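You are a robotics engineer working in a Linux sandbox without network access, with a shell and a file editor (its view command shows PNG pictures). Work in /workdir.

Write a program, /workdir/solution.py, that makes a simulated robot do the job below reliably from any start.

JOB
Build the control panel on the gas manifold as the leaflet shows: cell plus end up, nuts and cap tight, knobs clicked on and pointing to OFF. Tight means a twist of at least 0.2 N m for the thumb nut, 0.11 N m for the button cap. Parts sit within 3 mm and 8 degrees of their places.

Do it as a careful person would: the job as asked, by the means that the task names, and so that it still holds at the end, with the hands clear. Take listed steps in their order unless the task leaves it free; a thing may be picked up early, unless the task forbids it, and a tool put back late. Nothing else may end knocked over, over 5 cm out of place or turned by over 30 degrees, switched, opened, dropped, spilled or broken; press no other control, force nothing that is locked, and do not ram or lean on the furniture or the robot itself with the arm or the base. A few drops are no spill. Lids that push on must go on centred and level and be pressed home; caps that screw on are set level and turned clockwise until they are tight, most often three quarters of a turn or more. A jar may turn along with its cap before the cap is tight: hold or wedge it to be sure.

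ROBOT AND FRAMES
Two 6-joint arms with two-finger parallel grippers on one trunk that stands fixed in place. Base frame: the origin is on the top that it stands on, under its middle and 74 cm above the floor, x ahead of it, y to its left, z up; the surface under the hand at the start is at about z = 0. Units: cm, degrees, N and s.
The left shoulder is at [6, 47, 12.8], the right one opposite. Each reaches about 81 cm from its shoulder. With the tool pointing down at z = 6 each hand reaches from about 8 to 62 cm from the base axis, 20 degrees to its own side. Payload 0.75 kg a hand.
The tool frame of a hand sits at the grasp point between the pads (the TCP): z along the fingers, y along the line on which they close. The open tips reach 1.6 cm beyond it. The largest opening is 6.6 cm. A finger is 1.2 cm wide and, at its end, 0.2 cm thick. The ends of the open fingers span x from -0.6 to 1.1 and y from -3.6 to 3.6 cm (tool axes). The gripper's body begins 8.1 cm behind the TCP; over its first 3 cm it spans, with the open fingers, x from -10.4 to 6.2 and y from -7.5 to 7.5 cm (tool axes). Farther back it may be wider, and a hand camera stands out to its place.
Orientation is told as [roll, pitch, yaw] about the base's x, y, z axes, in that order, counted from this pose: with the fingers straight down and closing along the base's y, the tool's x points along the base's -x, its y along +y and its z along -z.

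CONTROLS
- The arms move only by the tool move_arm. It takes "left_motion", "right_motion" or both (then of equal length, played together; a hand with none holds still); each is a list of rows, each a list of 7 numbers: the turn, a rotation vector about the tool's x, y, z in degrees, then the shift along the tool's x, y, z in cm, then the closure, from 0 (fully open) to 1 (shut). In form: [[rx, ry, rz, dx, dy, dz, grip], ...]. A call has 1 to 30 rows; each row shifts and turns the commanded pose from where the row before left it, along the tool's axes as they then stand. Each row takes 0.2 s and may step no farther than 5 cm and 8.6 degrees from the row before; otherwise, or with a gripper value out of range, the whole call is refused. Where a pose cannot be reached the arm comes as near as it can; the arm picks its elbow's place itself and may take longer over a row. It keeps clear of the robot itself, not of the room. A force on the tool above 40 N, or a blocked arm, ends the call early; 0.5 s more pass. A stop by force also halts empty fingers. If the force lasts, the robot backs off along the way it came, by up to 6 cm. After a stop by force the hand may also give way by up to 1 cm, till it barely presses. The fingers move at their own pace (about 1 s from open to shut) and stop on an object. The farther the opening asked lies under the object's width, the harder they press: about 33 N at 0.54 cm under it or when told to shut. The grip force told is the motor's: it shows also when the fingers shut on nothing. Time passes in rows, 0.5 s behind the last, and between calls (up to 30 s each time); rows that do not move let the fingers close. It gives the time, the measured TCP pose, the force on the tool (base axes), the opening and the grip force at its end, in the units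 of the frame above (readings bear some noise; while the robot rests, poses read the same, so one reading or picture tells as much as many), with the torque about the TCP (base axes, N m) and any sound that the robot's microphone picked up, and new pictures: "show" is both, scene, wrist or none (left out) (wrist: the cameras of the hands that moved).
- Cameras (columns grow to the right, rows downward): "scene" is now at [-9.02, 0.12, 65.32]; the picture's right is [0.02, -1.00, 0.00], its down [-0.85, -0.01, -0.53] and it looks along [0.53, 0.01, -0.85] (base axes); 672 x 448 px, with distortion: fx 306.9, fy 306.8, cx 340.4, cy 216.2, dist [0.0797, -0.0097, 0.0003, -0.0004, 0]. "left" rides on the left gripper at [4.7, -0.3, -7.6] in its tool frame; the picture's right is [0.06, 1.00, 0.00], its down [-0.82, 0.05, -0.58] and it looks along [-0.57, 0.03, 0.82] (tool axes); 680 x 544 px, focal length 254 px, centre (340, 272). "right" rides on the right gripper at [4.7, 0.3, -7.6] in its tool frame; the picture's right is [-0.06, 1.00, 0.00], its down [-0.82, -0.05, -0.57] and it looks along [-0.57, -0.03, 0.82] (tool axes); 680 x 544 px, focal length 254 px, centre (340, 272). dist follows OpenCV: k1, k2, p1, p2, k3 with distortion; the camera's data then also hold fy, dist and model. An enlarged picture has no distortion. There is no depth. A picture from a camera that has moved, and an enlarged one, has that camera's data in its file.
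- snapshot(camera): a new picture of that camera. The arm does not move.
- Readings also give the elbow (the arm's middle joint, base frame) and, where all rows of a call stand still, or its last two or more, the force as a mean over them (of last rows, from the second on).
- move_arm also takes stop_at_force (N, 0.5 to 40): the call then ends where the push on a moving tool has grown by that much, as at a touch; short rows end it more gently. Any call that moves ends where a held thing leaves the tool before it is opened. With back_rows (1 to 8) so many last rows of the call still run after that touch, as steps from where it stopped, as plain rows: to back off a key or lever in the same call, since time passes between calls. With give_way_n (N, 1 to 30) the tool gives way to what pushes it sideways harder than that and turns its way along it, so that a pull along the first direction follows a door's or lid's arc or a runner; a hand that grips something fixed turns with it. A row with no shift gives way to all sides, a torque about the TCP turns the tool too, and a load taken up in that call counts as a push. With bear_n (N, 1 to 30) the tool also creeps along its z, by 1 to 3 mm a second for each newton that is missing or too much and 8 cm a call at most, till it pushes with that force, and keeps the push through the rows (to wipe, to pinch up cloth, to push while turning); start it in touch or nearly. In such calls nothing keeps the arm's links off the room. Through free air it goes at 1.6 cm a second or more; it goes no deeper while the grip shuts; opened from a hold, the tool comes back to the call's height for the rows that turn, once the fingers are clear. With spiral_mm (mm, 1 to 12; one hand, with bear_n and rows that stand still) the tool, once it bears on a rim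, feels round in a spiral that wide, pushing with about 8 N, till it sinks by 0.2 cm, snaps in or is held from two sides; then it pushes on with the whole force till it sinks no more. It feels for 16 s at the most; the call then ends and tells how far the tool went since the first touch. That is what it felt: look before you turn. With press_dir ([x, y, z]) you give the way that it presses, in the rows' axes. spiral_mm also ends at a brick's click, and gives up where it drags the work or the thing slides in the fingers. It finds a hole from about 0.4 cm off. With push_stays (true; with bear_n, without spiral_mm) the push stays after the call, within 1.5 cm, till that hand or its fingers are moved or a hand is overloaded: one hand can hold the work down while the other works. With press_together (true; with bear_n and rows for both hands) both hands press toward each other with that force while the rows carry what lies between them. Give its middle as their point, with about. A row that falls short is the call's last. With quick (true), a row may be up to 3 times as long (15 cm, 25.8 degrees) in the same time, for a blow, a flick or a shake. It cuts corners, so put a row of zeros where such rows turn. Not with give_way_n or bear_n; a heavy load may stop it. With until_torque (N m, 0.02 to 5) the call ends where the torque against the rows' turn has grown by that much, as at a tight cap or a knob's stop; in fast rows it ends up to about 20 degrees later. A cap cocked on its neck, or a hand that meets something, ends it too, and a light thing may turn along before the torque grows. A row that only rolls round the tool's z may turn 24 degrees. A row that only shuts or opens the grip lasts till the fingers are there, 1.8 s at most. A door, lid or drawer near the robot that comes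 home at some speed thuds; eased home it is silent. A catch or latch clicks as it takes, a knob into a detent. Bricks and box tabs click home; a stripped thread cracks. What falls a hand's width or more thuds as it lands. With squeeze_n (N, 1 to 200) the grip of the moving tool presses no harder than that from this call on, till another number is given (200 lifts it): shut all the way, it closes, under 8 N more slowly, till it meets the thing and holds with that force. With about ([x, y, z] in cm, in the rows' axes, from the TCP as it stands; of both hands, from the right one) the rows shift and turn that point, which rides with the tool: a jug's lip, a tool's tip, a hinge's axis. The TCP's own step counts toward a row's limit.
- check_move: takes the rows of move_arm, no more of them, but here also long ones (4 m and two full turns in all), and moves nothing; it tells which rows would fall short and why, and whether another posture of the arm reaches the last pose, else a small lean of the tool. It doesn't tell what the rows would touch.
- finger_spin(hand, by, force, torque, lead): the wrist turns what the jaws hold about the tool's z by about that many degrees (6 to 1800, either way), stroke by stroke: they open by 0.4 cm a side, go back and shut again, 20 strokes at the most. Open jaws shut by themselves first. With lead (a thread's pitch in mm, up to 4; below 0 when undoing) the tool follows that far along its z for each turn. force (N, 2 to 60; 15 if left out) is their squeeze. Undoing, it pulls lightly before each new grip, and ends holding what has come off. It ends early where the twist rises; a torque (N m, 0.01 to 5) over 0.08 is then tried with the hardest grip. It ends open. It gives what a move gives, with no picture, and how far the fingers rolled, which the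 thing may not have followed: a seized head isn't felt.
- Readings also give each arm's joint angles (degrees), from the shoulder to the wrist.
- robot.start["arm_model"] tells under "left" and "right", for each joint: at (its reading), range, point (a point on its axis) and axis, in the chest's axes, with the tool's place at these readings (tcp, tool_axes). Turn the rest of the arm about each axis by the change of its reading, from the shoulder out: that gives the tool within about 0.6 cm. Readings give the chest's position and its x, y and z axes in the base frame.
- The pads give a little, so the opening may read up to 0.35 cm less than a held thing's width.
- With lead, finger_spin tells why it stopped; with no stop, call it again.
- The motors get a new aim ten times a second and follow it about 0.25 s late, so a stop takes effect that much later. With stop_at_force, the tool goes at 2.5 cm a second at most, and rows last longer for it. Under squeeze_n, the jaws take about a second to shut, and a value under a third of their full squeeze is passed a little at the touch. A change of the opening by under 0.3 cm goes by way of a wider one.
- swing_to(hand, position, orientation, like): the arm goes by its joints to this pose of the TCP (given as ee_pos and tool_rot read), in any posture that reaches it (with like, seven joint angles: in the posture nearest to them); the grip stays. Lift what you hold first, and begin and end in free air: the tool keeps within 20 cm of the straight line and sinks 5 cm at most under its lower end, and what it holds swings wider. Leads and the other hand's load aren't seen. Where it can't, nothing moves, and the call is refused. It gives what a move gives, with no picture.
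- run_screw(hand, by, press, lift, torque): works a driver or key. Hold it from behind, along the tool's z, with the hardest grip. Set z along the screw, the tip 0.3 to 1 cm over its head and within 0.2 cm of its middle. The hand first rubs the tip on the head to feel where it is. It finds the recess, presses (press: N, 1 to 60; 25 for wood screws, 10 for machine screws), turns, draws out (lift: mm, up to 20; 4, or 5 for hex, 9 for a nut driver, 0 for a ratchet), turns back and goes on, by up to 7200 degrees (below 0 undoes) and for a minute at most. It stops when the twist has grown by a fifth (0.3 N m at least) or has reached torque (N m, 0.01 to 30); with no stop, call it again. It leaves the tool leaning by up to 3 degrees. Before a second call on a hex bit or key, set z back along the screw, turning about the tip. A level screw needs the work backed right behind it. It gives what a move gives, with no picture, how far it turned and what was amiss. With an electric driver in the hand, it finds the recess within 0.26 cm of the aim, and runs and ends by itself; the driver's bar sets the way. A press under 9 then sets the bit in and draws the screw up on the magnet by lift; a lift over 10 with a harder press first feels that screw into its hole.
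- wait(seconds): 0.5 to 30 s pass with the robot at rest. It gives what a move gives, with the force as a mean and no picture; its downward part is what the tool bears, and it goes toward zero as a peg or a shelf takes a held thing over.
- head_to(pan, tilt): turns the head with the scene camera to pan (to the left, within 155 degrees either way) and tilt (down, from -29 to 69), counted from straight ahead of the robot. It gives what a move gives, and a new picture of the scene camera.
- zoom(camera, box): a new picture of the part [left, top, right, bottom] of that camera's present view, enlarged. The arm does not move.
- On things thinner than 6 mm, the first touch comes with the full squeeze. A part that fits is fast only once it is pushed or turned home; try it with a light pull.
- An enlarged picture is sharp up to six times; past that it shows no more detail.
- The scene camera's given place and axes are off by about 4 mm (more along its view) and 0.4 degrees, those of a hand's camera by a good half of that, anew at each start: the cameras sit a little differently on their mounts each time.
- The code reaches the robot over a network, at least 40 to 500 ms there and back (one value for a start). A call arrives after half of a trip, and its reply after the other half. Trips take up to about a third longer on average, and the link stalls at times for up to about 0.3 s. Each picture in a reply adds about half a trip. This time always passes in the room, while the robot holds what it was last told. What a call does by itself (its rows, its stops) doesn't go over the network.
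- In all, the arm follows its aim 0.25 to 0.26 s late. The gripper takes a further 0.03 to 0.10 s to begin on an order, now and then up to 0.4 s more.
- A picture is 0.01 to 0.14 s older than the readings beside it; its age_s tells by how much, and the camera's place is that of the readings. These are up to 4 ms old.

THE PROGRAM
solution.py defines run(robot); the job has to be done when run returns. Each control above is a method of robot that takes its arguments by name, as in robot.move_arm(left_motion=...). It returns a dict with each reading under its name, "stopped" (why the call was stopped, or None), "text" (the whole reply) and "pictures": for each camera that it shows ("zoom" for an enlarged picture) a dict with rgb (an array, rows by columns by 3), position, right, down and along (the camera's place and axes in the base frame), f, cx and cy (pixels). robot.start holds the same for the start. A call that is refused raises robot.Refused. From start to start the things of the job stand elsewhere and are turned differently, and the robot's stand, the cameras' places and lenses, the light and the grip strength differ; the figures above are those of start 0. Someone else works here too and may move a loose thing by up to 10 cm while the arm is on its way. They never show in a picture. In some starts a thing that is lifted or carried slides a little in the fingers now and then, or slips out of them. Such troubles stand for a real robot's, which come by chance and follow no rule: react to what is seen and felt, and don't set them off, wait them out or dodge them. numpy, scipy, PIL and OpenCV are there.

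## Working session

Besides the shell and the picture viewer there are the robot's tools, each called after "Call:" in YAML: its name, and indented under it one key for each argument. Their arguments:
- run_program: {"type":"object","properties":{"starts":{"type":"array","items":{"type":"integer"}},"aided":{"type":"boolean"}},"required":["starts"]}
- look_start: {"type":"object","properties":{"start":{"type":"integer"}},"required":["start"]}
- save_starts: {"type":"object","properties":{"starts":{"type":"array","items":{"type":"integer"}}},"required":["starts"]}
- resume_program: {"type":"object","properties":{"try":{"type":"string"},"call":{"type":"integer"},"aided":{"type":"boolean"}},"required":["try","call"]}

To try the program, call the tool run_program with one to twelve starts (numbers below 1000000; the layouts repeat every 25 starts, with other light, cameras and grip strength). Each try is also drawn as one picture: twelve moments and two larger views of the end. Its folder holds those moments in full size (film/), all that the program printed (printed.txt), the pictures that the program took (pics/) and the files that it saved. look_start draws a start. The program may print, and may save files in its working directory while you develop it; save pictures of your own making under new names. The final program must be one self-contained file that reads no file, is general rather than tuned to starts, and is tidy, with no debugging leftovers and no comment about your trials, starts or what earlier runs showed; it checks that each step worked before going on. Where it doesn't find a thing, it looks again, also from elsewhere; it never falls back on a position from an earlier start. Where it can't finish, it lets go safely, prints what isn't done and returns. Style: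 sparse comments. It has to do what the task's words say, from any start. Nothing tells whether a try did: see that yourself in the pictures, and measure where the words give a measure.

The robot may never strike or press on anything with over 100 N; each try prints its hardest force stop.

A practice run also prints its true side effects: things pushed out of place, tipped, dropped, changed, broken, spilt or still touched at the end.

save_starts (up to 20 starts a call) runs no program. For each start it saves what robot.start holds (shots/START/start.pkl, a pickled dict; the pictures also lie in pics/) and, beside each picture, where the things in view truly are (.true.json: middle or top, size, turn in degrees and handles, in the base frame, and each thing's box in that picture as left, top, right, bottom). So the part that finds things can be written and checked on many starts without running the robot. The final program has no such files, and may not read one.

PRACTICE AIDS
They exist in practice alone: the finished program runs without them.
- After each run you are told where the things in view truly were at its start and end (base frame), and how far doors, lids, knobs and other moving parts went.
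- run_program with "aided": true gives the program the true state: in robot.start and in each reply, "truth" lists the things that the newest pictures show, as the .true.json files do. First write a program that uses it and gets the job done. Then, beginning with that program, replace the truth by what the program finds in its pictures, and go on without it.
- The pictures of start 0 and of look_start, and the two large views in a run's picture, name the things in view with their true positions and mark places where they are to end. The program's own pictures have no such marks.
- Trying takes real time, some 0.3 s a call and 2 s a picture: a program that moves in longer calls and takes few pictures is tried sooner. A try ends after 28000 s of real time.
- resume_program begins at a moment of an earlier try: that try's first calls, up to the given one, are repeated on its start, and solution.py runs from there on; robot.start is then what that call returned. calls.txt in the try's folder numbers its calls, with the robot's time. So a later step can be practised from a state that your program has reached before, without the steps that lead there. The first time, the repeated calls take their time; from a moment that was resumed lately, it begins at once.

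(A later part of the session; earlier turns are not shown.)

```bash
cd /workdir/dev; cat p90_bench.py
```

```text
# ---------------------------------------------------------------- the bench

FURNITURE = ((LEAFLET, (15.5, 2), (5, 8, 9)), (CARTON, (24, -44), (6, 8, 12)),
             (BOARD, (-8.3, -30.7), (5, 5, 6)), (BLOCK, (10, -27.5), (5, 5, 6)))
CALIBRATION_LOOKS = ((12, 0, 10), (14, -50, 0), (10, 45, 20), (6, 90, 25), (12, 90, 0), (14, 135, 0), (12, 180, 10))
COUNTS = {VALVE: 4, FASCIA: 1, NUT: 2, RING: 4, KNOB: 4, CELL: 1, CAP: 1}
IN_HAND = [0.25, 0.05, 0.2, 1.5, 5, 4]


class Bench:
    """What stands where, and the ways to look at it, take it and put it down."""

    def __init__(self, robot):
        self.robot = robot
        self.arms = [Arm(robot, 'left'), Arm(robot, 'right')]
        self.first = robot.start['pictures']['scene']
        self.mat = mat_colour(self.first)
        self.scene_error, self.manifold = np.eye(4), np.eye(4)
        self.furniture, self.loose, self.fitted, self.misjudged = [], [], [], []
        self.ground, self.taken_from, self.last_spot = Terrain([(STAND, np.eye(4))]), None, None

    def assembly(self):
        return Shape(MANIFOLD, *[(thing.kind.shape, thing.T) for thing in self.fitted])

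    def terrain(self, without=None):
        items = [(thing.kind.shape, thing.T) for thing in self.loose if thing is not without]
        return Terrain(items + [(thing.kind.shape, self.manifold @ thing.T) for thing in self.fitted], self.ground)

    def lacking(self, kind):
        return COUNTS[kind] - sum(thing.kind is kind for thing in self.loose + self.fitted)

    def travel(self, arm, goal, speed=18.0):
        """Goes up, across and down, as low as is safe."""
        if not arm.aim_known:
            arm.set_aim()
        terrain, start = self.terrain(), arm.tool
        points, floor = finger_points(round(max(arm.width, OPEN * (1 - arm.closure)), 1)), 6.0
        if arm.load:
            points, floor = np.r_[points, apply(arm.load.T, arm.load.kind.shape.cloud(0.6))], 2.0
        lowest = min(apply(T, points)[:, 2].min() - T[2, 3] for T in (start, goal))
        base = max(start[2, 3], goal[2, 3], floor - lowest)
        levels = base + np.array([0, 1, 2, 3.5, 5, 7, 10, -4, -8, -12, 14, 19])
        for margin, level, via in itertools.product((0.8, 0.2), levels, (False, True)):
            ends = [start, *[pose((24, SHOULDER_Y[arm.side] / 2, 0), goal[:3, :3])] * via, goal]
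            way = [arm.raised(T, max(0, level - T[2, 3])) for T in ends]
            if not all(arm.reaches(T) for T in way[1:]):
                continue
            poses = np.array([forward(arm.side, q) for A, B in zip(way, way[1:]) for q in arm.straight(A, B, 0.8)])
            if terrain.room(poses, points, 1.0).min() >= margin and terrain.room(poses, PALM.cloud(2.0), 1.5).min() > margin:
                first, last = (arm.raised(T, np.clip(level - T[2, 3], 0, 4)) for T in (start, goal))
                bends = [[T] * int(norm(T[:2, 3] - U[:2, 3]) > 0.2) for T, U in ((first, way[0]), (last, way[-1]))]
                return arm.move(*bends[0], *way, *bends[1], goal, speed=speed)
        raise Trouble('there is no free way')

    def park(self, arm):
        goal = pose((27, SHOULDER_Y[arm.side], 24), tool_axes(0))
        if norm(arm.tool[:3, 3] - goal[:3, 3]) > 3:
            self.travel(arm, goal)

    def use(self, arm):
        for other in self.arms:
            if other is not arm:
                self.park(other)
        return arm

    # ------------------------------------------------------------ looking

    def scene_view(self, around=None, size=0.0):
        """A picture from the head, enlarged to about `size` cm around a point if one is given."""
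        if around is None:
            picture = self.robot.snapshot(camera='scene')['pictures']['scene']
        else:
            picture = enlarge(self.robot, 'scene', self.first, apply(inv(camera_of(self.first)), around), size)
        view = View(picture, self.scene_error @ camera_of(picture))
        view.mat = self.mat
        return view

    def scene_tiles(self):
        for arm in self.arms:
            self.park(arm)
        tiles = [self.scene_view((x, y, 0), size) for x, size in ((50, 48), (18, 40)) for y in (29, -29)]
        for view in tiles:
            view.add_cover([(STAND, np.eye(4)), (self.assembly(), self.manifold)] + self.furniture)
        return tiles

    def hand_view(self, arm, around=None, size=0.0, without=None, panel=True):
        view = arm.shoot(around, size)
        view.add_cover([(thing.kind.shape, thing.T) for thing in self.loose if thing is not without]
                       + self.furniture + [(self.assembly(), self.manifold)] * panel)
        return view

    def overviews(self, point):
        yield self.scene_view()
        yield self.scene_view(point, 50)
        for arm, yaw in zip(self.arms, (-45, 45)):
            self.travel(self.use(arm), arm.looking_at(point, yaw, 15, 34))
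            yield arm.shoot()

    def set_up(self):
        """Finds the manifold and the furniture, and calibrates both arms on the manifold."""
        for arm in self.arms:
            self.park(arm)
        whole, middle = self.scene_view(), flat_pose(36, 0)
        fits = (find_fixed(view, MANIFOLD, middle, (14, 14, 12)) for view in self.overviews(middle[:3, 3]))
        guess = next((fit.T for fit in fits if fit.share > 0.7), None)
        if guess is None:
            raise Trouble('the manifold is not to be seen')
        self.furniture = [(shape, find_fixed(whole, shape, guess @ flat_pose(*near), spans).T) for shape, near, spans in FURNITURE]
        self.ground = Terrain([(STAND, np.eye(4)), (MANIFOLD, guess)] + self.furniture)
        calibration = Calibration(self.arms, guess)
        for arm, s in zip(self.arms, (1, -1)):
            fingers_seen = False
            for y, yaw, lean in CALIBRATION_LOOKS:
                if not fingers_seen:
                    fingers_seen = calibration.see_fingers(arm, arm.shoot(apply(arm.tool, Z), 8))
                point = apply(calibration.manifold, (0, s * y, 3))
                goal = arm.looking_at(point, -s * yaw, lean, 22)
                if arm.reaches(goal, 3):
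                    self.travel(self.use(arm), goal)
                    calibration.see_manifold(arm, arm.shoot(point, 30), MANIFOLD)
            self.note('calibrated', None, None, arm.side, fingers_seen, calibration.count(arm), arm.offsets)
            if calibration.count(arm) < 3:
                raise Trouble(f'the {arm.side} arm could not be calibrated')
        self.manifold = calibration.manifold
        self.scene_error = self.manifold @ inv(find_fixed(whole, MANIFOLD, self.manifold, (2, 2, 3)).T)
        self.furniture = [(shape, self.scene_error @ T) for shape, T in self.furniture]
        self.ground = Terrain([(STAND, np.eye(4)), (MANIFOLD, self.manifold)] + self.furniture)

    def survey(self):
        """Finds the loose parts from the head; those that it misses stay where they were last seen."""
        tiles, before = self.scene_tiles(), self.loose
        self.loose = [thing for thing in before if thing.studied]
        if self.lacking(FASCIA):
            self.admit([find_fascia(self.scene_view(), tiles)], 0.6)
        for view in tiles:
            view.add_cover([(thing.kind.shape, thing.T) for thing in self.loose])
        self.admit(find_parts(tiles, [kind for kind in COUNTS if kind is not FASCIA]), 1.1)
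        self.admit([Thing(thing.kind, thing.T, 1.0) for thing in before], 0)

    def admit(self, things, least):
        for thing in things:
            others = self.loose + [other for other in self.misjudged if other.kind is thing.kind]
            if thing.score > least and self.lacking(thing.kind) > 0 and all(norm(thing.middle - other.middle) > 2 for other in others):
                self.loose.append(thing)

    def look_round(self, point, distance, count):
        """Brings a hand in turn to poses that look at the point from well apart, and yields its arm."""
        terrain, assembly = self.terrain(), self.assembly()
        near = apply(inv(self.manifold), grid(pose(point + Z), [1, 1, 1, 0, 0, 0], [1] * 6)[:, :3, 3])
        options = []
        for arm in self.arms:
            goals = np.array([arm.looking_at(point, yaw, lean, d) for yaw in range(0, 360, 20)
                              for lean in (0, 12, 24) for d in (distance, distance + 5)])
            eyes = (goals @ arm.mount)[:, :3, 3]
            free = (terrain.room(goals, finger_points(OPEN), 2) > 1) & (terrain.room(goals, PALM.cloud(2.0), 2.5) > 1)
            hidden = np.array([assembly.hides(near, eye).mean() for eye in apply(inv(self.manifold), eyes)])
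            costs = np.where(free, strain(arm.side, goals) + 8 * hidden + 0.2 * norm(eyes - point, axis=1), np.inf)
            options.append((np.isfinite(costs).sum(), arm, goals, costs, unit(eyes - point)))
        _, arm, goals, costs, sights = max(options, key=lambda option: option[0])
        for _ in range(count):
            best = costs.argmin()
            if np.isfinite(costs[best]):
                arm.closure = 0.0
                self.travel(self.use(arm), goals[best])
                yield arm
                costs += 8 * np.exp(-(norm(sights - sights[best], axis=1) / 0.6) ** 2)

    def locate(self, kind, point):
        """Studies a spot from several sides, and gives the part that lies there, if any."""
        size = 2 * kind.radius + 11
        views = [self.hand_view(arm, point, size) for arm in self.look_round(point, max(20, size / 1.7), 3)]
        if not views:
            return None
        thing = find_anyhow(views, kind, point)
        for view in views:
            self.note('locate', view, [(kind.shape, thing.T)], kind.name, round(thing.score, 2), thing.middle, thing.T[2, :3], round(thing.floor, 2))
        known = [other.middle for other in self.loose] + [apply(self.manifold, other.middle) for other in self.fitted if other.kind is kind]
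        if thing.score < 1.1 or any(norm(thing.middle - middle) < 0.9 for middle in known):
            return None
        self.loose.append(thing)
        return thing

    def leads(self, kind):
        """Spots where a lost part may lie, the likeliest first."""
        terrain = self.terrain()

        def spots(view):
            return [terrain.hit(view.eye, view.ray(uv)) for uv in patches(view, kind)] if kind is not FASCIA else []

        def spots_near(point):
            return [spot for arm in self.look_round(np.array(point), 27, 1) for spot in spots(self.hand_view(arm))]

        if self.last_spot is not None:
            yield from sorted(spots_near(self.last_spot), key=lambda spot: norm(spot - self.last_spot))[:2]
            yield self.last_spot
        for view in self.scene_tiles():
            view.add_cover([(thing.kind.shape, thing.T) for thing in self.loose])
            yield from spots(view)
        for side in (1, -1):
            for x, y in ((45, 10), (25, 10), (25, 32), (50, 30), (45, 52)):
                yield from spots_near((x, side * y, 0.0))
        yield from apply(self.manifold, [(0, y, 4) for y in np.linspace(-17, 17, 6)])

    def hunt(self, kind):
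        tried = []
        for spot in self.leads(kind):
            if all(norm(spot[:2] - other[:2]) > 3 for other in tried):
                tried.append(spot)
                if self.locate(kind, spot) and self.lacking(kind) <= 0:
                    return
        self.misjudged.clear()

    def look_again(self, arm, thing, afresh=False):
        """Corrects a loose part's pose and tells whether it is there; afresh, it may rest in any way near its place."""
        kind, span = thing.kind, 1.5 if afresh else 0.4
        view = self.hand_view(arm, thing.middle, 2 * (kind.radius + span) + 2, thing)
        guesses = [thing.T]
        if afresh and kind is FASCIA:
            guesses += [thing.T @ flat_pose(0, y, 0, yaw) for y in range(-9, 10, 3) for yaw in (0, 180)]
        elif afresh and not thing.studied:
            guesses += resting_poses(kind, *thing.middle[:2])
        found = identify(view, kind, guesses, span, [1, 1, 0.15, 0.01, 0.01, 10])
        self.note('look', view, [(kind.shape, found.T)], kind.name, round(found.score, 2), gap(found.T, thing.T))
        if found.score + 0.2 * (not found.upright) < (1.3 if afresh and not thing.studied else 0.95):
            return False
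        if not (kind.turns and (kind is not KNOB or found.upright)) and angle_between(thing.T[:3, 2], found.T[:3, 2]) < 30:
            found.T[:3, :3] = swing(thing.T[:3, 2], found.T[:3, 2]) @ thing.T[:3, :3]
        thing.T = found.T
        return True

    def look_in_hand(self, arm, needed=True):
        """Corrects the held part's pose in the tool's frame."""
        load, kind = arm.load, arm.load.kind
        view = arm.shoot(apply(arm.tool, load.middle), 2 * kind.radius + 5)
        view.add_cover([(self.assembly(), self.manifold)])
        view = view.seen_from(view.tool)
        fit = settle(view, kind, load.T, IN_HAND, 0.35)
        if fit.share < 0.75:
            pads = pose(1.2 * Z)
            tilted = [pads @ pose(R=turn(a * Y)) @ inv(pads) @ load.T for a in np.linspace(-1, 1, 11) * min(25, 120 / kind.radius)]
            starts = [search(view, kind.shape, grid(T, [1, 0, 1, 0, 0, 0], [0.1] * 6), 8, kind.radius / 12)[0] for T in tilted]
            fit = max([fit] + [settle(view, kind, T, IN_HAND, 0.25) for T in starts],
                      key=lambda f: f.share + agreement(view, kind, f.T) + 0.08 * (f is fit))
        self.note('hand', view, [(kind.shape, fit.T)], round(fit.share, 2), gap(fit.T, load.T), arm.width)
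        if fit.share > 0.5:
            load.T = fit.T
        elif needed:
            raise Trouble(f'the {kind.name} does not sit well in the hand')

    # ------------------------------------------------------------ taking and putting down

    def give_up_on(self, thing, reason):
        self.loose.remove(thing)
        self.misjudged.append(thing)
        self.last_spot = thing.middle
        raise Trouble(reason)

    def grip(self, arm, thing, grasp):
        """Takes hold of the part. Gives False if it lies otherwise than was planned for."""
        planned, name = thing.T @ grasp.T, thing.kind.name
        arm.closure = 1 - grasp.opening / OPEN
        self.travel(arm, arm.raised(planned, 6.5))
        if not self.look_again(arm, thing, afresh=True):
            self.give_up_on(thing, f'the {name} is not where it was')
        change = gap(thing.T @ grasp.T, planned)
        if norm(change[:3]) > 1.2 or norm(change[3:]) > 12:
            return False
        arm.move(arm.raised(thing.T @ grasp.T, 5), arm.raised(thing.T @ grasp.T, 2.2), speed=8, stop_at_force=16)
        if not self.look_again(arm, thing):
            self.give_up_on(thing, f'the {name} is not where it was')
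        goal = thing.T @ grasp.T
        arm.move(goal, speed=4, stop_at_force=14)
        arm.trim(goal, 1.3 * Z)
        for _ in range(6):
            if arm.miss(goal, 1.3 * Z)[2] < -0.2 and arm.force[2] < 6:
                arm.creep(-0.15 * Z, arm.miss(goal, 1.3 * Z), 1.3 * Z)
        arm.set_width(0)
        self.note('grip', None, None, inv(goal)[:3, :3] @ arm.miss(goal, 1.3 * Z)[:3], arm.width, arm.reply[arm.side + '_gripper_force'], arm.force)
        if not arm.holds(grasp):
            self.give_up_on(thing, f'the grip missed the {name}')
        held = inv(arm.tool) @ thing.T
        arm.load = Thing(thing.kind, shifted(held, -apply(held @ grasp.T, 1.2 * Z)[1] * Y))
        arm.grasp, self.taken_from = grasp, thing
        self.loose.remove(thing)
        return True

    def costs_for_load(self, arm, poses, lean_cost):
        """What it costs the hand to bring the held part to each of the poses."""
        grasp, terrain = arm.grasp, self.terrain()
        slid = gap(arm.load.T, inv(grasp.T))
        if norm(slid[:3]) > 0.6 or norm(slid[3:]) > 7:
            grasp = Grasp(inv(arm.load.T), grasp.width)
        return np.array([grasp_costs(terrain, T, [grasp], lean_cost)[self.arms.index(arm), 0] for T in poses])

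    def lower(self, arm, place, steer_to, floor, force):
        """Lowers the held part in steps till it bears or is `floor` over the place."""
        for _ in range(40):
            miss = gap(place, arm.tool @ arm.load.T)
            if -miss[2] < floor or arm.force[2] > force:
                break
            steer = 0.7 * miss * (1, 1, 0, 0, 0, 1) * (-miss[2] > steer_to and arm.force[2] < 3)
            arm.creep(-0.25 * Z, steer, arm.load.T[:3, 3])
        self.note('lowered', None, None, -miss, arm.force, _)

    def let_go(self, arm):
        arm.relax()
        arm.set_width(arm.grasp.opening)
        arm.load = None
        arm.move(arm.raised(arm.tool, 4), speed=6, free=False)

    def set_down(self, arm, stop=None):
        """Puts the held part on the table: at the stop, or else where that is easiest."""
        load, taken = arm.load, self.taken_from
        if stop is None or not np.isfinite(self.costs_for_load(arm, [stop], 0.5)[0]):
            stops = [taken.T] * int(taken.floor < 0.6 or load.kind is FASCIA)
            stops += table_poses(self.terrain(), taken, STOPS) if load.kind is not FASCIA else []
            ways = np.array([norm(T[:2, 3] - arm.tool[:2, 3]) for T in stops])
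            stop = stops[(self.costs_for_load(arm, stops, 0.5) + 0.03 * ways).argmin()]
        self.travel(arm, arm.raised(stop @ inv(load.T), 1.5), speed=14)
        self.look_in_hand(arm, needed=False)
        goal = shifted(stop @ inv(load.T), 0.7 * Z)
        arm.move(goal, speed=4)
        arm.trim(goal, load.T[:3, 3], side=0.4, height=0.4, tilt=1.0, spin=3)
        self.lower(arm, stop, np.inf, -0.9, 4.5)
        thing = Thing(load.kind, pose((*(arm.tool @ load.T)[:2, 3], stop[2, 3]), stop[:3, :3]), 9)
        self.loose.append(thing)
        self.let_go(arm)
        if not self.look_again(arm, thing, afresh=True):
            self.give_up_on(thing, f'the {load.kind.name} did not stay where it was put')

    def free_hand(self, arm):
        """Puts down what the hand still holds, and lifts it clear."""
        if arm.load and arm.holds(arm.grasp):
            try:
                arm.move(arm.raised(arm.tool, 2), speed=5, free=False)
                self.set_down(arm)
            except (Trouble, self.robot.Refused) as trouble:
                self.note('TROUBLE setting down', None, None, trouble)
                if arm.load:
                    self.touch_down(arm)
        arm.load = None
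        arm.set_width(min(OPEN, arm.width + 1.2))
        arm.follow(arm.path([arm.raised(arm.tool, 4)], 5), free=False)

    def touch_down(self, arm):
        """Lowers the held part onto whatever is under it."""
        height = Thing(arm.load.kind, arm.tool @ arm.load.T).floor
        arm.follow(arm.path([shifted(arm.tool, -height * Z)], 2.5), free=False, stop_at_force=10)
```

```bash
cd /workdir/dev; cat p6_arm.py; cat dbg.py
```

```text
# ---------------------------------------------------------------- an arm

OPEN = 6.6
WRIST, ALL_JOINTS = [3, 4, 5], [0, 1, 2, 3, 4, 5]


FINGER_LEVELS = ((1.6, -0.23, 0.75, 0.0, 0.22), (-2.9, -1.88, 1.7, 0.44, 2.1), (-5.2, -3.1, 2.6, 0.6, 2.7),
                 (-6.6, -3.3, 2.7, 0.7, 2.8))
PALM = Shape(box(-6.0, 4.0, -7.5, 7.5, -14, -8.1), box(-11.0, -5.0, -3.0, 3.0, -16, -8.1),
             box(2.5, 6.4, -1.7, 1.7, -11, -6.9), box(-4.5, 4.5, -4.5, 4.5, -24, -14))


@functools.cache
def fingers(width, margin=0.0):
    """Both fingers in the tool's frame, from their height, x span and y span at some levels."""
    return Shape(*[Hull([(x, s * (width / 2 + y), z + margin) for z, x0, x1, y0, y1 in levels
                         for x in (x0 - margin, x1 + margin) for y in (y0 - margin, y1 + margin)])
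                   for s in (1, -1) for levels in zip(FINGER_LEVELS, FINGER_LEVELS[1:])])


def finger_outlines(width):
    ends = (((0.65, -0.013, 1.59), (-0.13, -0.013, 1.59)), ((-0.3, 0.007, 1.39), (-1.3, 0.284, -1.41)),
            ((0.783, 0.267, 1.44), (1.078, 0.885, -0.01)))
    return Shape(*[Wire(*(np.array(pair) + width / 2 * Y) * (1, s, 1)) for pair in ends for s in (1, -1)])


class Trouble(Exception):
    """A step did not go as planned."""


class Arm:
    """Moves a hand in true poses, making up for the joints' offsets and friction."""

    def __init__(self, robot, side):
        self.robot, self.side = robot, side
        self.offsets = np.zeros(6)
        self.given_mount = inv(read_pose(robot.start, side)) @ camera_of(robot.start['pictures'][side])
        self.mount = self.given_mount
        self.lead = {1: np.array([0.13, 0.5, 0.15, 0.13, 0.13, 0.13]),
                     -1: np.array([-0.13, -1.4, -0.55, -0.13, -0.2, -0.13])}
        self.closure, self.load, self.grasp, self.heard = 0.0, None, None, []
        self.first = robot.start['pictures'][side]
        self.mat = mat_colour(self.first)
        self.take(robot.start)
        self.lose_aim()

    def take(self, reply):
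        self.reply = reply
        self.q = inverse(self.side, read_pose(reply, self.side))
        self.width = reply[self.side + '_grip_width']
        self.force = np.array(reply[self.side + '_force'])
        self.twist = -read_pose(reply, self.side)[:3, 2] @ reply[self.side + '_torque']
        if reply.get('heard'):
            self.heard.append(reply['heard'])
        return reply

    def lose_aim(self):
        self.aim, self.way, self.aim_known = self.q.copy(), np.zeros(6), False

    @property
    def tool(self):
        return forward(self.side, self.q + self.offsets)

    @property
    def clicked(self):
        return any('snap' in str(sound) or 'click' in str(sound) for sound in self.heard)

    def holds(self, grasp):
        return abs(self.width + 0.12 - grasp.width) < 0.35

    def joints_for(self, T):
        return inverse(self.side, T) - self.offsets

    def reaches(self, T, margin=0.0):
        q = self.joints_for(T)
        return bool((q > LOWER + margin).all() and (q < UPPER - margin).all())

    def rows_between(self, start, end):
        step = inv(forward(self.side, start)) @ forward(self.side, end)
        if norm(step[:3, 3]) < 4.7 and norm(turn_of(step)) < 8.3:
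            return [[*map(float, turn_of(step)), *map(float, step[:3, 3]), self.closure]]
        return self.rows_between(start, (start + end) / 2) + self.rows_between((start + end) / 2, end)

    def play(self, rows, aim, **options):
        """Plays rows that lead to a joint aim. Returns why they ended early, or None."""
        for i in range(0, len(rows), 30):
            reply = self.take(self.robot.move_arm(**{self.side + '_motion': rows[i:i + 30]}, **options))
            short = [key for key in reply if 'out of reach' in key or 'short' in key]
            if reply['stopped'] or short:
                self.lose_aim()
                reason = reply['stopped'] or short[0]
                self.aim_known = 'now the measured' in reason
                self.load = None if 'left the tool' in reason else self.load
                return reason
        self.aim = aim.copy()
        return None

    def send(self, aims, **options):
        aims = list(np.clip(aims, LOWER - 2, UPPER + 2))
        rows = [row for start, end in zip([self.aim] + aims, aims) for row in self.rows_between(start, end)]
        return self.play(rows, aims[-1], **options)

    def roll(self, angle, pace, **options):
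        """Turns the wrist alone, by about `pace` degrees a row."""
        n = int(abs(angle) / pace) + 1
        self.way[5] = np.sign(angle)
        return self.play([[0, 0, float(angle / n), 0, 0, 0, self.closure]] * n, self.aim + angle * np.eye(6)[5], **options)

    def set_aim(self):
        """Restores the knowledge of the commanded pose; the hand must be in free air."""
        T = forward(self.side, self.q + (self.lead[1] + self.lead[-1]) / 2)
        angles = Rotation.from_matrix(T[:3, :3] @ DOWN).as_euler('xyz', degrees=True)
        self.take(self.robot.swing_to(hand=self.side, position=T[:3, 3].tolist(), orientation=angles.tolist(),
                                      like=list(self.reply[self.side + '_joint angles'])))
        self.aim, self.way, self.aim_known = inverse(self.side, T), np.zeros(6), True

    def follow(self, path, free=True, **options):
        """Leads the joints along a path of angles, each aim ahead of its joint by the friction band."""
        start, aims = self.q.copy(), []
        lead, turned, way = self.aim - self.q, self.q.copy(), self.way.copy()
        for q in path:
            moved = np.abs(q - turned) > 0.08
            now = np.where(moved, np.sign(q - turned), way)
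            lead = np.where(now != way, np.where(now > 0, self.lead[1], self.lead[-1]), lead)
            way, turned = now, np.where(moved, q, turned)
            aims.append(q + lead)
        stopped = self.send(aims + aims[-1:], **options)
        if stopped:
            return stopped
        self.way = way
        last = path[-min(len(path), 5)] if len(path) > 5 else start
        for j in np.flatnonzero((self.q - last) * way > 0.6) if free and self.aim_known else ():
            band = self.lead[int(way[j])]
            band[j] += (0.7 if j == 1 else 0.3) * (self.aim[j] - self.q[j] - band[j])
        return None

    def straight(self, A, B, spacing=0.25):
        """True joint angles along the line from A to B, where it is within reach."""
        start, end = inverse(self.side, A), inverse(self.side, B)
        n = int(max(norm(B[:3, 3] - A[:3, 3]), np.abs(end - start).max() / 5) / spacing) + 2
        s = np.linspace(0, 1, n)[:, None]
        blend = start + s * (end - start)
        poses = np.array([forward(self.side, q) for q in blend])
        poses[:, :3, 3] = A[:3, 3] + s * (B[:3, 3] - A[:3, 3])
        q = inverse(self.side, poses)
        return np.where(((q > LOWER) & (q < UPPER)).all(), q, blend)

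    def path(self, goals, speed):
        """Joint angles, a row apart, for straight moves through the goals that ease in and out."""
        rows = []
        for A, B in zip([self.tool, *goals], goals):
            points = self.straight(A, B, 0.6)
            poses = [forward(self.side, q) for q in points]
            steps = np.array([gap(b, a) for a, b in zip(poses, poses[1:])])
            effort = np.r_[0, np.cumsum(np.maximum(norm(steps[:, :3], axis=1) / speed, norm(steps[:, 3:], axis=1) / 38) + 1e-6)]
            if effort[-1] < 0.01 and B is not goals[-1]:
                continue
            n = int(effort[-1] / 0.2) + 2
            pace = np.minimum(np.minimum(np.arange(n) + 0.7, np.arange(n)[::-1] + 0.45), 1)
            marks = np.cumsum(pace) / pace.sum() * effort[-1]
            rows += list(np.array([np.interp(marks, effort, column) for column in points.T]).T - self.offsets)
        return rows

    def move(self, *goals, speed=18.0, **options):
        stopped = self.follow(self.path(goals, speed), **options)
        if stopped:
            raise Trouble(stopped)

    def raised(self, T, height):
        """T lifted, and drawn in toward the shoulder as far as that takes."""
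        T = shifted(T, height * Z)
        w = T[:3, 3] - HAND * T[:3, 2] - shoulder(self.side)
        spare = np.sqrt(max(60.0 ** 2 - w[2] ** 2, 0)) - norm(w[:2])
        return shifted(T, min(spare, 0) * unit(w * (1, 1, 0)))

    def looking_at(self, point, yaw, lean, distance):
        R = tool_axes(yaw, lean)
        return pose(point - distance * R @ turn(-13 * Y) @ Z - R @ self.mount[:3, 3], R)

    def miss(self, goal, point):
        """How far the given point of the tool, and its attitude, are from the goal."""
        return gap(goal @ pose(point), self.tool @ pose(point))

    def rates(self, point):
        """The nudge of a point of the tool for a degree at each joint."""
        J = jacobian(self.side, self.q + self.offsets)
        return np.r_[np.radians(J[:3] + np.cross(J[3:].T, self.tool[:3, :3] @ point).T), J[3:]]

    def creep(self, shift, steer, point):
        """A short straight step, along with a sideways and spinning correction by the wrist alone."""
        J = self.rates(point)
        change = np.linalg.solve(J, np.r_[shift, 0, 0, 0])
        if norm(steer[:2]) > 0.025 or abs(steer[5]) > 0.1:
            change[WRIST] += np.linalg.solve(J[np.ix_([0, 1, 5], WRIST)], steer[[0, 1, 5]])
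        self.step(change)

    def trim(self, goal, point=(0, 0, 0), side=0.08, height=0.2, tilt=1.2, spin=1.0):
        """Closes in on the goal, with as few of the big, sticky joints as will do, and at last with none."""
        limits = np.array([side, side, height, tilt, tilt, spin])
        for attempt in range(6):
            miss = self.miss(goal, point) / limits
            if attempt >= 3:
                miss[2:5] = 0
            if max(norm(miss[:2]), abs(miss[2]), norm(miss[3:5]), abs(miss[5])) < 1:
                return
            J = self.rates(point) / limits[:, None]
            for joints in (WRIST, [1] + WRIST, [0] + WRIST, [0, 1] + WRIST, [1, 2] + WRIST, ALL_JOINTS):
                step = np.zeros(6)
                step[joints] = np.linalg.lstsq(J[:, joints], miss, rcond=None)[0]
                left = miss - J @ step
                if max(abs(left[2]), norm(left[3:5])) < 0.75 or attempt >= 3:
                    break
            self.step(step)

    def step(self, change, **options):
        """A small change of the joints' angles; joints that are not asked to move keep their aim."""
        way = np.where(np.abs(change) > 0.04, np.sign(change), 0)
        middle = (self.lead[1] + self.lead[-1]) / 2
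        fresh = self.q + change + middle + 0.85 * (np.where(way > 0, self.lead[1], self.lead[-1]) - middle)
        aim = np.where(way == 0, self.aim, np.where(way == self.way, self.aim + change, fresh))
        self.way = np.where(way == 0, self.way, way)
        stopped = self.send([(self.aim + aim) / 2, aim], **options)
        if stopped:
            raise Trouble(stopped)

    def relax(self):
        """Takes the spring out of the joints, so that the hand stays put when it lets go."""
        if self.aim_known:
            self.way = np.zeros(6)
            self.send([self.q + (self.lead[1] + self.lead[-1]) / 2] * 2)

    def feel_for_hole(self, force, width):
        down = self.tool[:3, :3].T @ -Z
        if not self.send([self.aim] * 2, bear_n=force, spiral_mm=width, press_dir=down.tolist()):
            self.lose_aim()

    def set_width(self, width, squeeze=200):
        self.closure = float(np.clip(1 - width / OPEN, 0, 1))
        self.send([self.aim], squeeze_n=squeeze)

    def shoot(self, around=None, size=0.0):
        """A picture from the hand, enlarged to about `size` cm around a point if one is given."""
        if around is None:
            picture = self.robot.snapshot(camera=self.side)['pictures'][self.side]
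        else:
            picture = enlarge(self.robot, self.side, self.first, apply(inv(self.tool @ self.mount), around), size)
        view = View(picture)
        view.mat = self.mat
        view.q, view.width = inverse(self.side, view.camera @ inv(self.given_mount)), self.width
        self.place_view(view)
        return view

    def place_view(self, view):
        view.tool = forward(self.side, view.q + self.offsets)
        view.camera = view.tool @ self.mount
        view.cover = [(fingers(round(view.width, 1), 0.07), view.tool)]
        view.blind[:] = 0
        for body, _, _ in view.cover[0][0].members:
            outline = cv2.convexHull(view.project(apply(view.tool, body.corners)).astype(np.int32))
            cv2.fillConvexPoly(view.blind, outline, 1)


def enlarge(robot, camera, lens, point, height):
    """An enlarged picture about `height` cm high around a point given in the camera's frame."""
    size = np.array(lens['rgb'].shape[1::-1])
    half = size / 2 * np.clip(height / point[2] * lens['f'] / size[1], 1 / 6, 0.95)
    centre = np.clip(point[:2] / point[2] * lens['f'] + (lens['cx'], lens['cy']), half, size - half)
    corners = [int(round(v)) for v in (*(centre - half), *(centre + half))]
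    return robot.zoom(camera=camera, box=corners)['pictures']['zoom']


import pickle, time, traceback
from PIL import Image, ImageDraw
np.set_printoptions(precision=2, suppress=True, linewidth=220)
LOG=open('log.txt','w'); COUNT=[0]
def log(*a): print(*a,file=LOG,flush=True)
def save(name,obj): pickle.dump(obj,open(name+'.pkl','wb'))
def lite(view):
    v=copy.copy(view); v.maps={}; d=dict(v.__dict__); d.pop('tones'); d['cover']=[]; return d
def note(self,tag,view,items,*a):
    t=max(arm.reply['t'] for arm in self.arms)
    if view is None: return log('%6.1f    '%t,tag,*a)
    COUNT[0]+=1; log('%6.1f #%03d'%(t,COUNT[0]),tag,*a)
    im=view.rgb.copy()
    for (shape,T),col in zip(items,itertools.cycle([(0,255,255),(255,0,255),(255,255,0)])):
        P,D,w=view.edges(shape,T,min(.3,4/view.scale_at(T[:3,3])))
        for u in view.project(apply(T,P)).round().astype(int): im[u[1],u[0]]=col
    Image.fromarray(im[::-1,::-1] if hasattr(view,'q') else im).save('n%03d.jpg'%COUNT[0],quality=92)
    if KEEP: save('n%03d'%COUNT[0],(tag,lite(view),[T for s,T in items]))
Bench.note=note; KEEP=True
KINDS=[VALVE,NUT,RING,KNOB,CELL,CAP,FASCIA]
class Spy:
    def __init__(s,r): s.r=r; s.n=0; s.start=r.start; s.Refused=r.Refused; s.talk=False
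    def __getattr__(s,k):
        f=getattr(s.r,k)
        def g(**a):
            s.n+=1; rep=f(**a)
            extra={x:y for x,y in rep.items() if y is not None and x not in('text','pictures','t','truth') and not x.startswith(('left_','right_','chest','head')) and 'joints allow' not in x and not x.startswith('stopped in')}
            if k not in('zoom','snapshot') and (s.talk or extra or 'bear_n' in a) and 'until_torque' not in a:
                log('       call',s.n,k,{x:y for x,y in a.items() if 'motion' not in x and x not in('press_dir','hand','about','position','orientation','like')},str(extra)[:260])
            return rep
        return g
def checkpoint(B,name):
    th=lambda t:t and (KINDS.index(t.kind),t.T,t.score,t.studied)
    save('ck_'+name,dict(n=B.robot.n,start=START[0],arms=[{k:(th(v) if k=='load' else v and (v.T,v.width) if k=='grasp' else v) for k,v in a.__dict__.items() if k not in('robot','reply')} for a in B.arms],mis=[th(t) for t in B.misjudged],spot=B.last_spot,err=B.scene_error,M=B.manifold,furn=[T for s,T in B.furniture],loose=[th(t) for t in B.loose],fitted=[th(t) for t in B.fitted]))
    log('ck',name)
START=[None]
def begin(robot,cls,src=None):
    spy=Spy(robot)
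    if src is None:
        START[0]=dict(robot.start); return cls(spy)
    c=pickle.load(open('/workdir/runs/'+src+'.pkl','rb')); START[0]=spy.start=c['start']; spy.n=c['n']; B=cls(spy); th=lambda t:t and Thing(KINDS[t[0]],*t[1:])
    for a,d in zip(B.arms,c['arms']): a.__dict__.update(d); a.load=th(d['load']); a.grasp=d.get('grasp') and Grasp(*d['grasp']); a.take(robot.start)
    B.misjudged=[th(t) for t in c.get('mis',[])]; B.last_spot=c.get('spot'); B.scene_error,B.manifold=c['err'],c['M']; B.furniture=[(f[0],T) for f,T in zip(FURNITURE,c['furn'])]; B.loose=[th(t) for t in c['loose']]; B.fitted=[th(t) for t in c['fitted']]
    B.ground=Terrain([(STAND,np.eye(4)),(MANIFOLD,B.manifold)]+B.furniture)
    B.finished=Terrain([(s.kind.shape,B.manifold@T) for s in STEPS for T in s.places],B.ground); return B

def listing(B): log('   LOOSE',[(t.kind.name.split()[-1],*t.middle.round().astype(int)[:2].tolist(),round(float(t.score),1))+((round(float(t.T[2,2]),1),) if t.T[2,2]<.9 else ()) for t in B.loose])
_survey=Bench.survey
def survey(B):
    _survey(B); listing(B)
    if B.setbacks: B.note('scene',B.scene_view((38,0,0),75),[(t.kind.shape,t.T) for t in B.loose])
Bench.survey=survey
_advance=Job.advance
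def advance(B,step):
    checkpoint(B,str(B.robot.n)); _advance(B,step)
Job.advance=advance
def drive(robot,src=None,ready=True):
    B=begin(robot,Job,src)
    try:
        B.build(ready=ready and src is not None); B.finish(); log('END',[t.kind.name for t in B.loose])
    except Exception as e:
        log('FAILED',traceback.format_exc()[-900:]); print('FAILED',e)
    B.note('end',B.scene_view(B.manifold[:3,3]+4*Z,32),[])
```

```bash
cd /workdir/dev; cat p8_plan.py p3_parts.py
```

```text
# ---------------------------------------------------------------- planning

STOPS = ((22, 0), (28, 22), (28, -22))


class Terrain:
    """The heights of all that stands on the table, widened by several margins."""

    CELL, CORNER, SIZE = 0.2, np.array([-20.0, -90.0]), np.array([560, 900])
    MARGINS = (0.2, 0.4, 0.8, 1.4)

    def __init__(self, items, base=None):
        self.height = np.zeros(self.SIZE, np.float32) if base is None else base.height.copy()
        for shape, T in items:
            P = apply(T, shape.cloud(0.2))
            np.maximum.at(self.height, self.cells(P), P[:, 2])
        sizes = [2 * round(m / self.CELL) + 1 for m in self.MARGINS]
        self.maps = [cv2.dilate(self.height, cv2.getStructuringElement(cv2.MORPH_ELLIPSE, (k, k))) for k in sizes]

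    def cells(self, P):
        ij = np.clip(((P[..., :2] - self.CORNER) / self.CELL).astype(int), 0, self.SIZE - 1)
        return ij[..., 0], ij[..., 1]

    def room(self, poses, points, above):
        """For each pose, the widest margin that keeps the points free, or zero."""
        found = []
        for chunk in np.array_split(poses, len(poses) // 500 + 1):
            P = apply_each(chunk, points)
            cells, z = self.cells(P), P[..., 2] - above
            found.append(np.max([m * (z >= H[cells]).all(1) for m, H in zip(self.MARGINS, self.maps)], 0))
        return np.concatenate(found)

    def hit(self, eye, ray):
        """Where a sight line comes close over something."""
        P = eye + np.outer(np.arange(8, 150, 0.3), ray)
        return P[np.argmax(P[:, 2] < self.maps[1][self.cells(P)] + 1)]

    def free_spot(self, near, radius):
        free = ndimage.distance_transform_edt(self.height < 0.1) * self.CELL
        P = (np.moveaxis(np.indices(self.SIZE), 0, -1) + 0.5) * self.CELL + self.CORNER
        cost = norm(P - near, axis=-1) - 5 * np.minimum(free, radius) + 100 * (P[..., 0] < 8)
        return P.reshape(-1, 2)[cost.argmin()]


@functools.cache
def finger_points(width):
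    z, x0, x1, y0, y1 = np.array(FINGER_LEVELS)[::-1].T
    points = []
    for level in (1.6, 1.2, 0.7, 0.1, -0.6, -1.3, -2.1, -2.9, -4, -5.2, -6.6):
        xs = np.linspace(np.interp(level, z, x0), np.interp(level, z, x1), 3 if level > 0 else 5)
        points += [(x, s * (width / 2 + np.interp(level, z, y)), level) for x in xs for y in (y0, y1) for s in (1, -1)]
    return np.array(points)


class Grasp:
    """The tool's pose in a part's frame, the width there and the opening on the way in."""

    def __init__(self, T, width, makeshift=False):
        self.T, self.width, self.makeshift = T, width, makeshift
        self.opening = min(OPEN, width + 1.3)


def grasps_for(thing, makeshifts):
    level = heading(thing.T[2]) if abs(thing.T[2, 2]) < 0.95 else 0
    offset = 0 if thing.kind in (NUT, CAP) else 0.15
    found = []
    for grip in thing.kind.grips:
        if grip.makeshift and not makeshifts:
            continue
        lines = turn(np.outer(level + np.arange(0, 360, 15), Z)) @ Y if grip.axis is None else (grip.axis, -grip.axis)
        for y in lines:
            for z in turn(np.outer(np.arange(0, 360, 7.5), y)) @ (X if grip.axis is Z else -Z):
                x = np.cross(y, z)
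                T = pose(grip.centre - (1.6 - grip.depth) * z - offset * x, np.c_[x, y, z])
                found.append(Grasp(T, grip.width, grip.makeshift))
    return found


def strain(side, tools):
    """How awkward each pose is for the arm, both as it is and lifted; infinite where it is out of reach."""
    total = 0
    for lift in (0, 4):
        q = inverse(side, shifted(tools, lift * Z))
        margin = np.minimum(q - LOWER, UPPER - q) - (2, 2, 3, 4, 4, 12)
        total = total + np.where(margin.min(-1) > 0, 0, np.inf) + 0.6 * (np.clip(1 - margin / 18, 0, 1) ** 2).sum(-1)
    return total + 0.1 * (q[..., 5] / 100) ** 2


def grasp_costs(terrain, T, grasps, lean_cost):
    """The cost of each grasp on a part at T, for the left and the right hand."""
    tools = T @ np.array([g.T for g in grasps])
    lean = np.degrees(np.arccos(np.clip(-tools[:, 2, 2], -1, 1)))
    costs = np.full((2, len(grasps)), np.inf)
    able = np.flatnonzero((lean < 58) & (np.abs(tools[:, 2, 1]) < 0.6))
    if len(able):
        costs[:, able] = [strain(side, tools[able]) for side in ('left', 'right')]
    costs += lean_cost * (lean / 30) ** 2 + 20 * tools[:, 2, 1] ** 2
    openings = np.array([g.opening for g in grasps])
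    for opening in set(openings):
        able = np.flatnonzero(np.isfinite(costs).any(0) & (openings == opening))
        if len(able):
            room = terrain.room(tools[able], finger_points(opening), 0.15)
            palm = terrain.room(tools[able], PALM.cloud(2.0), 0.5)
            costs[:, able] += np.where((room > 0) & (palm > 0.5), 0.8 / room.clip(0.1) + 1.5 / palm.clip(0.1) - 1.6, np.inf)
    return costs


def table_poses(terrain, thing, places):
    """Poses for the part in free spots near the places: upright, as it lies, and on its side if it is upside down."""
    kind, rests = thing.kind, [np.eye(4)]
    if not thing.upright:
        rests.append(kind.laid(thing.T[:3, :3]))
    if thing.T[2, 2] < -0.3:
        rests += [kind.rests[-1] @ flat_pose(0, 0, 0, spin) for spin in range(0, 360, 90)]
    spots = [terrain.free_spot(near, kind.radius + 5) for near in places]
    return [flat_pose(*spot, 0, yaw) @ rest for spot in spots for rest in rests for yaw in range(0, 360, 30)]


class Leg:
    """A leg of a part's way: which hand takes it how, and its stop on the table, or None if it goes to a goal."""

    def __init__(self, cost, hand, grasp, stop):
        self.cost, self.hand, self.grasp, self.stop = cost, hand, grasp, stop


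def plan(terrain, thing, goals, lean_cost, whim, direct=True, makeshifts=False):
    """The first leg of the best way to one of the goals, by way of the table if need be; None if there is none."""
    grasps = grasps_for(thing, makeshifts)
    makeshift = np.array([grasp.makeshift for grasp in grasps])
    start = grasp_costs(terrain, thing.T, grasps, 0.5) + 2 * makeshift + whim((2, len(grasps)))
    options, detour = [], 5.0
    if np.isfinite(start).any():
        end = np.min([grasp_costs(terrain, T, grasps, lean_cost) for T in goals], 0) + np.where(makeshift, np.inf, 0)
        options = [(start + end, None)] * direct
        if (not direct or (start + end).min() > detour) and thing.kind is not FASCIA:
            stops = table_poses(terrain, thing, STOPS)
            costs = np.array([grasp_costs(terrain, T, grasps, 0.5) for T in stops])
            to_go = (costs + end).min((1, 2))
            for _ in range(2):
                onward = (costs + 2 * makeshift + (detour + to_go)[:, None, None]).min(0)
                to_go = np.minimum(to_go, (costs + onward).min((1, 2)))
            options += [(start + cost + detour + rest, T) for cost, rest, T in zip(costs, to_go, stops)]
    costs, stop = min(options, key=lambda option: option[0].min(), default=(start, None))
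    if not np.isfinite(costs.min()):
        return None if makeshifts else plan(terrain, thing, goals, lean_cost, whim, direct, True)
    hand, index = np.unravel_index(costs.argmin(), costs.shape)
    return Leg(costs.min(), hand, grasps[index], stop)


# ---------------------------------------------------------------- the parts
# The manifold's frame lies on the mat under its middle, x to the rear (OFF), y to the gas inlet.

SEATS = (13.6, 6.8, 0.0, -6.8)
STUDS = (18.65, -18.65)
TUBE = -13.33
PLATE_TOP, RAIL_TOP, POST_TOP, TUBE_TOP, STUD_TOP = 0.8, 2.96, 5.18, 6.52, 6.76


def manifold_shape():
    bodies = [box(-3.32, 3.32, -20.68, 20.68, 0, PLATE_TOP, bevel=0.1),
              box(-1.2, 1.2, -9.15, 16.0, PLATE_TOP, RAIL_TOP, bevel=0.06, foot=True),
              (Lathe([(1.075, 2.18), (1.075, TUBE_TOP)], bore=0.75, foot=False), flat_pose(0, TUBE)),
              (Lathe([(1.27, PLATE_TOP), (1.27, 2.18)]), flat_pose(0, TUBE))]
    for y in SEATS:
        bodies += [Mark((0, y, RAIL_TOP), 0.48),
                   box(-1.68, -1.37, y - 0.98, y + 0.98, PLATE_TOP, 4.15, bevel=0.05, foot=True),
                   box(1.62, 2.26, y + 0.61, y + 0.95, PLATE_TOP, 4.3, bevel=0.05),
                   box(1.62, 2.26, y - 0.95, y - 0.61, PLATE_TOP, 4.3, bevel=0.05)]
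    a = np.radians(np.arange(6) * 60)
    for y in STUDS:
        bodies += [Prism(np.c_[0.8 * np.cos(a), y + 0.8 * np.sin(a)], PLATE_TOP, POST_TOP, foot=True),
                   (Lathe([(0.29, POST_TOP), (0.29, STUD_TOP - 0.12), (0.2, STUD_TOP)], foot=False), flat_pose(0, y))]
    return Shape(*bodies)


MANIFOLD = manifold_shape()
FASCIA_TOP = 5.38
LEAFLET = Shape((box(0, 0.3, -21.2, 21.2, 0, 30, foot=True), pose(R=turn(30 * Y))))
CARTON = Shape(box(0, 10, -11, 11, 0, 12.2, foot=True))
BOARD = Shape(box(-6.5, 6.5, -6, 6, 0, 1.6), *[Mark((x, y, 1.6), 0.48) for x in (-3.6, 3.6) for y in (-3.25, 3.25)])
BLOCK = Shape(box(-2, 2, -2, 2, 0, 2.2, foot=True), Mark((0, 0, 2.2), 0.75))
STAND = Shape((Lathe([(5.6, 0), (5.6, 3)]), np.eye(4)), (Lathe([(3.0, 0), (3.0, 42)]), pose(R=turn(-6 * Y))),
              *[(Lathe(profile), flat_pose(6, y)) for y in (47, -47) for profile in ([(11.5, 0), (11.5, 2)], [(8, 0), (7.5, 15)])])


class Grip:
    """A way to hold a part: the point between the pads, their line (None: any across z), the width, the tips' depth.

    A makeshift grip serves only to move the part on the table.
    """

    def __init__(self, centre, axis, width, depth, makeshift=False):
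        self.centre, self.axis, self.width, self.depth, self.makeshift = centre, axis, width, depth, makeshift


class Kind:
    """A kind of part, upright on its frame's origin, with x along its nozzle or pointer."""

    def __init__(self, name, colour, body, trim, size, grips, rests, turns=False, ribs=0.0):
        self.name, self.colour, self.grips, self.turns, self.ribs = name, colour, grips, turns, ribs
        self.body, self.trim, self.shape = body, trim, Shape(body, trim)
        self.radius, self.height = size
        self.middle = self.height / 2 * Z
        self.rests = [np.eye(4)] + [self.laid(turn(vector)) for vector in rests]

    def laid(self, R):
        """The pose in which the part, turned by R, touches the table under its middle."""
        return pose(-R @ self.middle * (1, 1, 0) - Z * (self.shape.cloud(0.1) @ R[2]).min(), R)


VALVE_BRASS = Shape(box(-1.185, 1.185, -1.185, 1.185, 0.86, 3.03, bevel=0.15, foot=True),
                    Lathe([(0.32, 0), (0.445, 0.15), (0.445, 0.86)]), Lathe([(0.745, 3.03), (0.745, 3.67), (0.57, 3.85)]),
                    (Lathe([(0.49, 1.2), (0.49, 2.28), (0.27, 2.56)]), pose(1.9 * Z, turn(90 * Y))))
VALVE = Kind('valve', 'brass', VALVE_BRASS, Shape(Lathe([(0.39, 3.85), (0.39, 5.17)], foot=False, flat=-0.2)), (2.6, 5.2),
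             [Grip(2.0 * Z, Y, 2.4, 0.45), Grip(0.7 * X + 1.9 * Z, X, 3.8, 0.6), Grip(2.6 * Z, Z, 5.2, 0.45, True),
              Grip(4.5 * Z, None, 0.7, 0.45, True), Grip(0.3 * Z, None, 0.9, 0.45, True)],
             [-90 * Y, 90 * X, -90 * X], turns=True)
CHANNEL = Shape(box(-3, 3, -20.4, 20.4, 1.65, 1.8),
                *[Hull(list(itertools.product((2.85 * s, 2.98 * s), (-20.38, 20.38), (0.02, 1.7)))) for s in (1, -1)],
                *[Wire((3 * s, -20.4, 0), (3 * s, 20.4, 0), 0.4) for s in (1, -1)])
FASCIA = Kind('fascia', 'steel', CHANNEL,
              Shape(Mark((0, TUBE, 1.8), 1.16), *[Mark((0, y, 1.8), 0.82 if y in SEATS else 0.35) for y in SEATS + STUDS]),
              (20.6, 1.8), [Grip(y * Y + Z, X, 6.0, 0.4) for y in (0, -2, 2, -4, 4)], [], turns=True)
NUT = Kind('thumb nut', 'blue', Shape(Lathe([(1.27, 0.5), (1.27, 1.66)]), Lathe([(0.76, 0), (0.76, 0.5)])),
           Shape(Mark((0, 0, 1.66), 0.327), Mark((0, 0, 0), 0.327, facing=-1)), (1.3, 1.7),
           [Grip(1.1 * Z, None, 2.5, 0.7), Grip(1.1 * Z, None, 2.5, 0.0, True), Grip(0.83 * Z, Z, 1.66, 0.3, True)],
           [180 * Y, 90 * Y], ribs=0.05)
RING = Kind('dial ring', 'steel',
            Shape(Lathe([(2.4, 0), (2.4, 0.24)], bore=2.3, rim=False), Lathe([(2.354, 0.24), (2.354, 1.18)], bore=2.055, foot=False)),
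            Shape(Mark((0, 0, 0.2), 0.835), Mark((0, 0, 0), 0.835, facing=-1)), (2.4, 1.2),
            [Grip(0.65 * Z, None, 4.8, 0.3), Grip(0.6 * Z, None, 4.8, 0.0, True)], [180 * Y, 90 * Y])
KNOB = Kind('knob', 'black',
            Shape(Lathe([(1.89, 0), (1.89, 0.51), (1.8, 0.72)], creases=0), Lathe([(1.8, 0.72), (1.717, 2.47), (1.59, 2.6)], foot=False, creases=0)),
            Shape(Mark((0, 0, 2.6), outline=[(0.28, -0.148), (1.6, -0.148), (1.6, 0.148), (0.28, 0.148)])), (1.9, 2.6),
            [Grip(1.8 * Z, None, 3.5, 0.35), Grip(1.3 * Z, Z, 2.6, 0.3, True)], [180 * Y, 94 * Y], turns=True)
CELL = Kind('cell', 'brass', Shape(Lathe([(0.708, 0.28), (0.708, 3.74)], creases=1)),
            Shape(Lathe([(0.708, 3.74), (0.708, 4.62)], foot=False, creases=1), Lathe([(0.66, 4.62), (0.65, 4.83)], foot=False, creases=1),
                  Lathe([(0.257, 4.83), (0.257, 4.98)]), Hull(list(itertools.product((-0.45, 0.45), (-0.45, 0.45), (0, 0.3))))),
            (0.72, 5.0), [Grip(4.1 * Z, None, 1.42, 0.2), Grip(3.9 * Z, None, 1.42, 0.05), Grip(2.5 * Z, Z, 5.0, 0.3, True)], [90 * Y])
CAP = Kind('button cap', 'red', Shape(Lathe([(1.58, 0), (1.58, 1.9), (1.43, 2.04)])), Shape(Lathe([(0.79, 2.04), (0.79, 2.31)])), (1.6, 2.35),
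           [Grip(1.1 * Z, None, 3.15, 0.45), Grip(1.15 * Z, Z, 2.3, 0.3, True)], [180 * Y, 90 * Y], ribs=0.05)


class Thing:
    """A part and its pose; it is `studied` if that was found from several sides."""

    def __init__(self, kind, T, score=0.0, studied=False):
        self.kind, self.T, self.score, self.studied = kind, T, score, studied

    @property
    def middle(self):
        return apply(self.T, self.kind.middle)

    @property
    def floor(self):
        return apply(self.T, self.kind.shape.cloud(0.2))[:, 2].min()

    @property
    def upright(self):
        return bool(self.T[2, 2] > 0.85)
```

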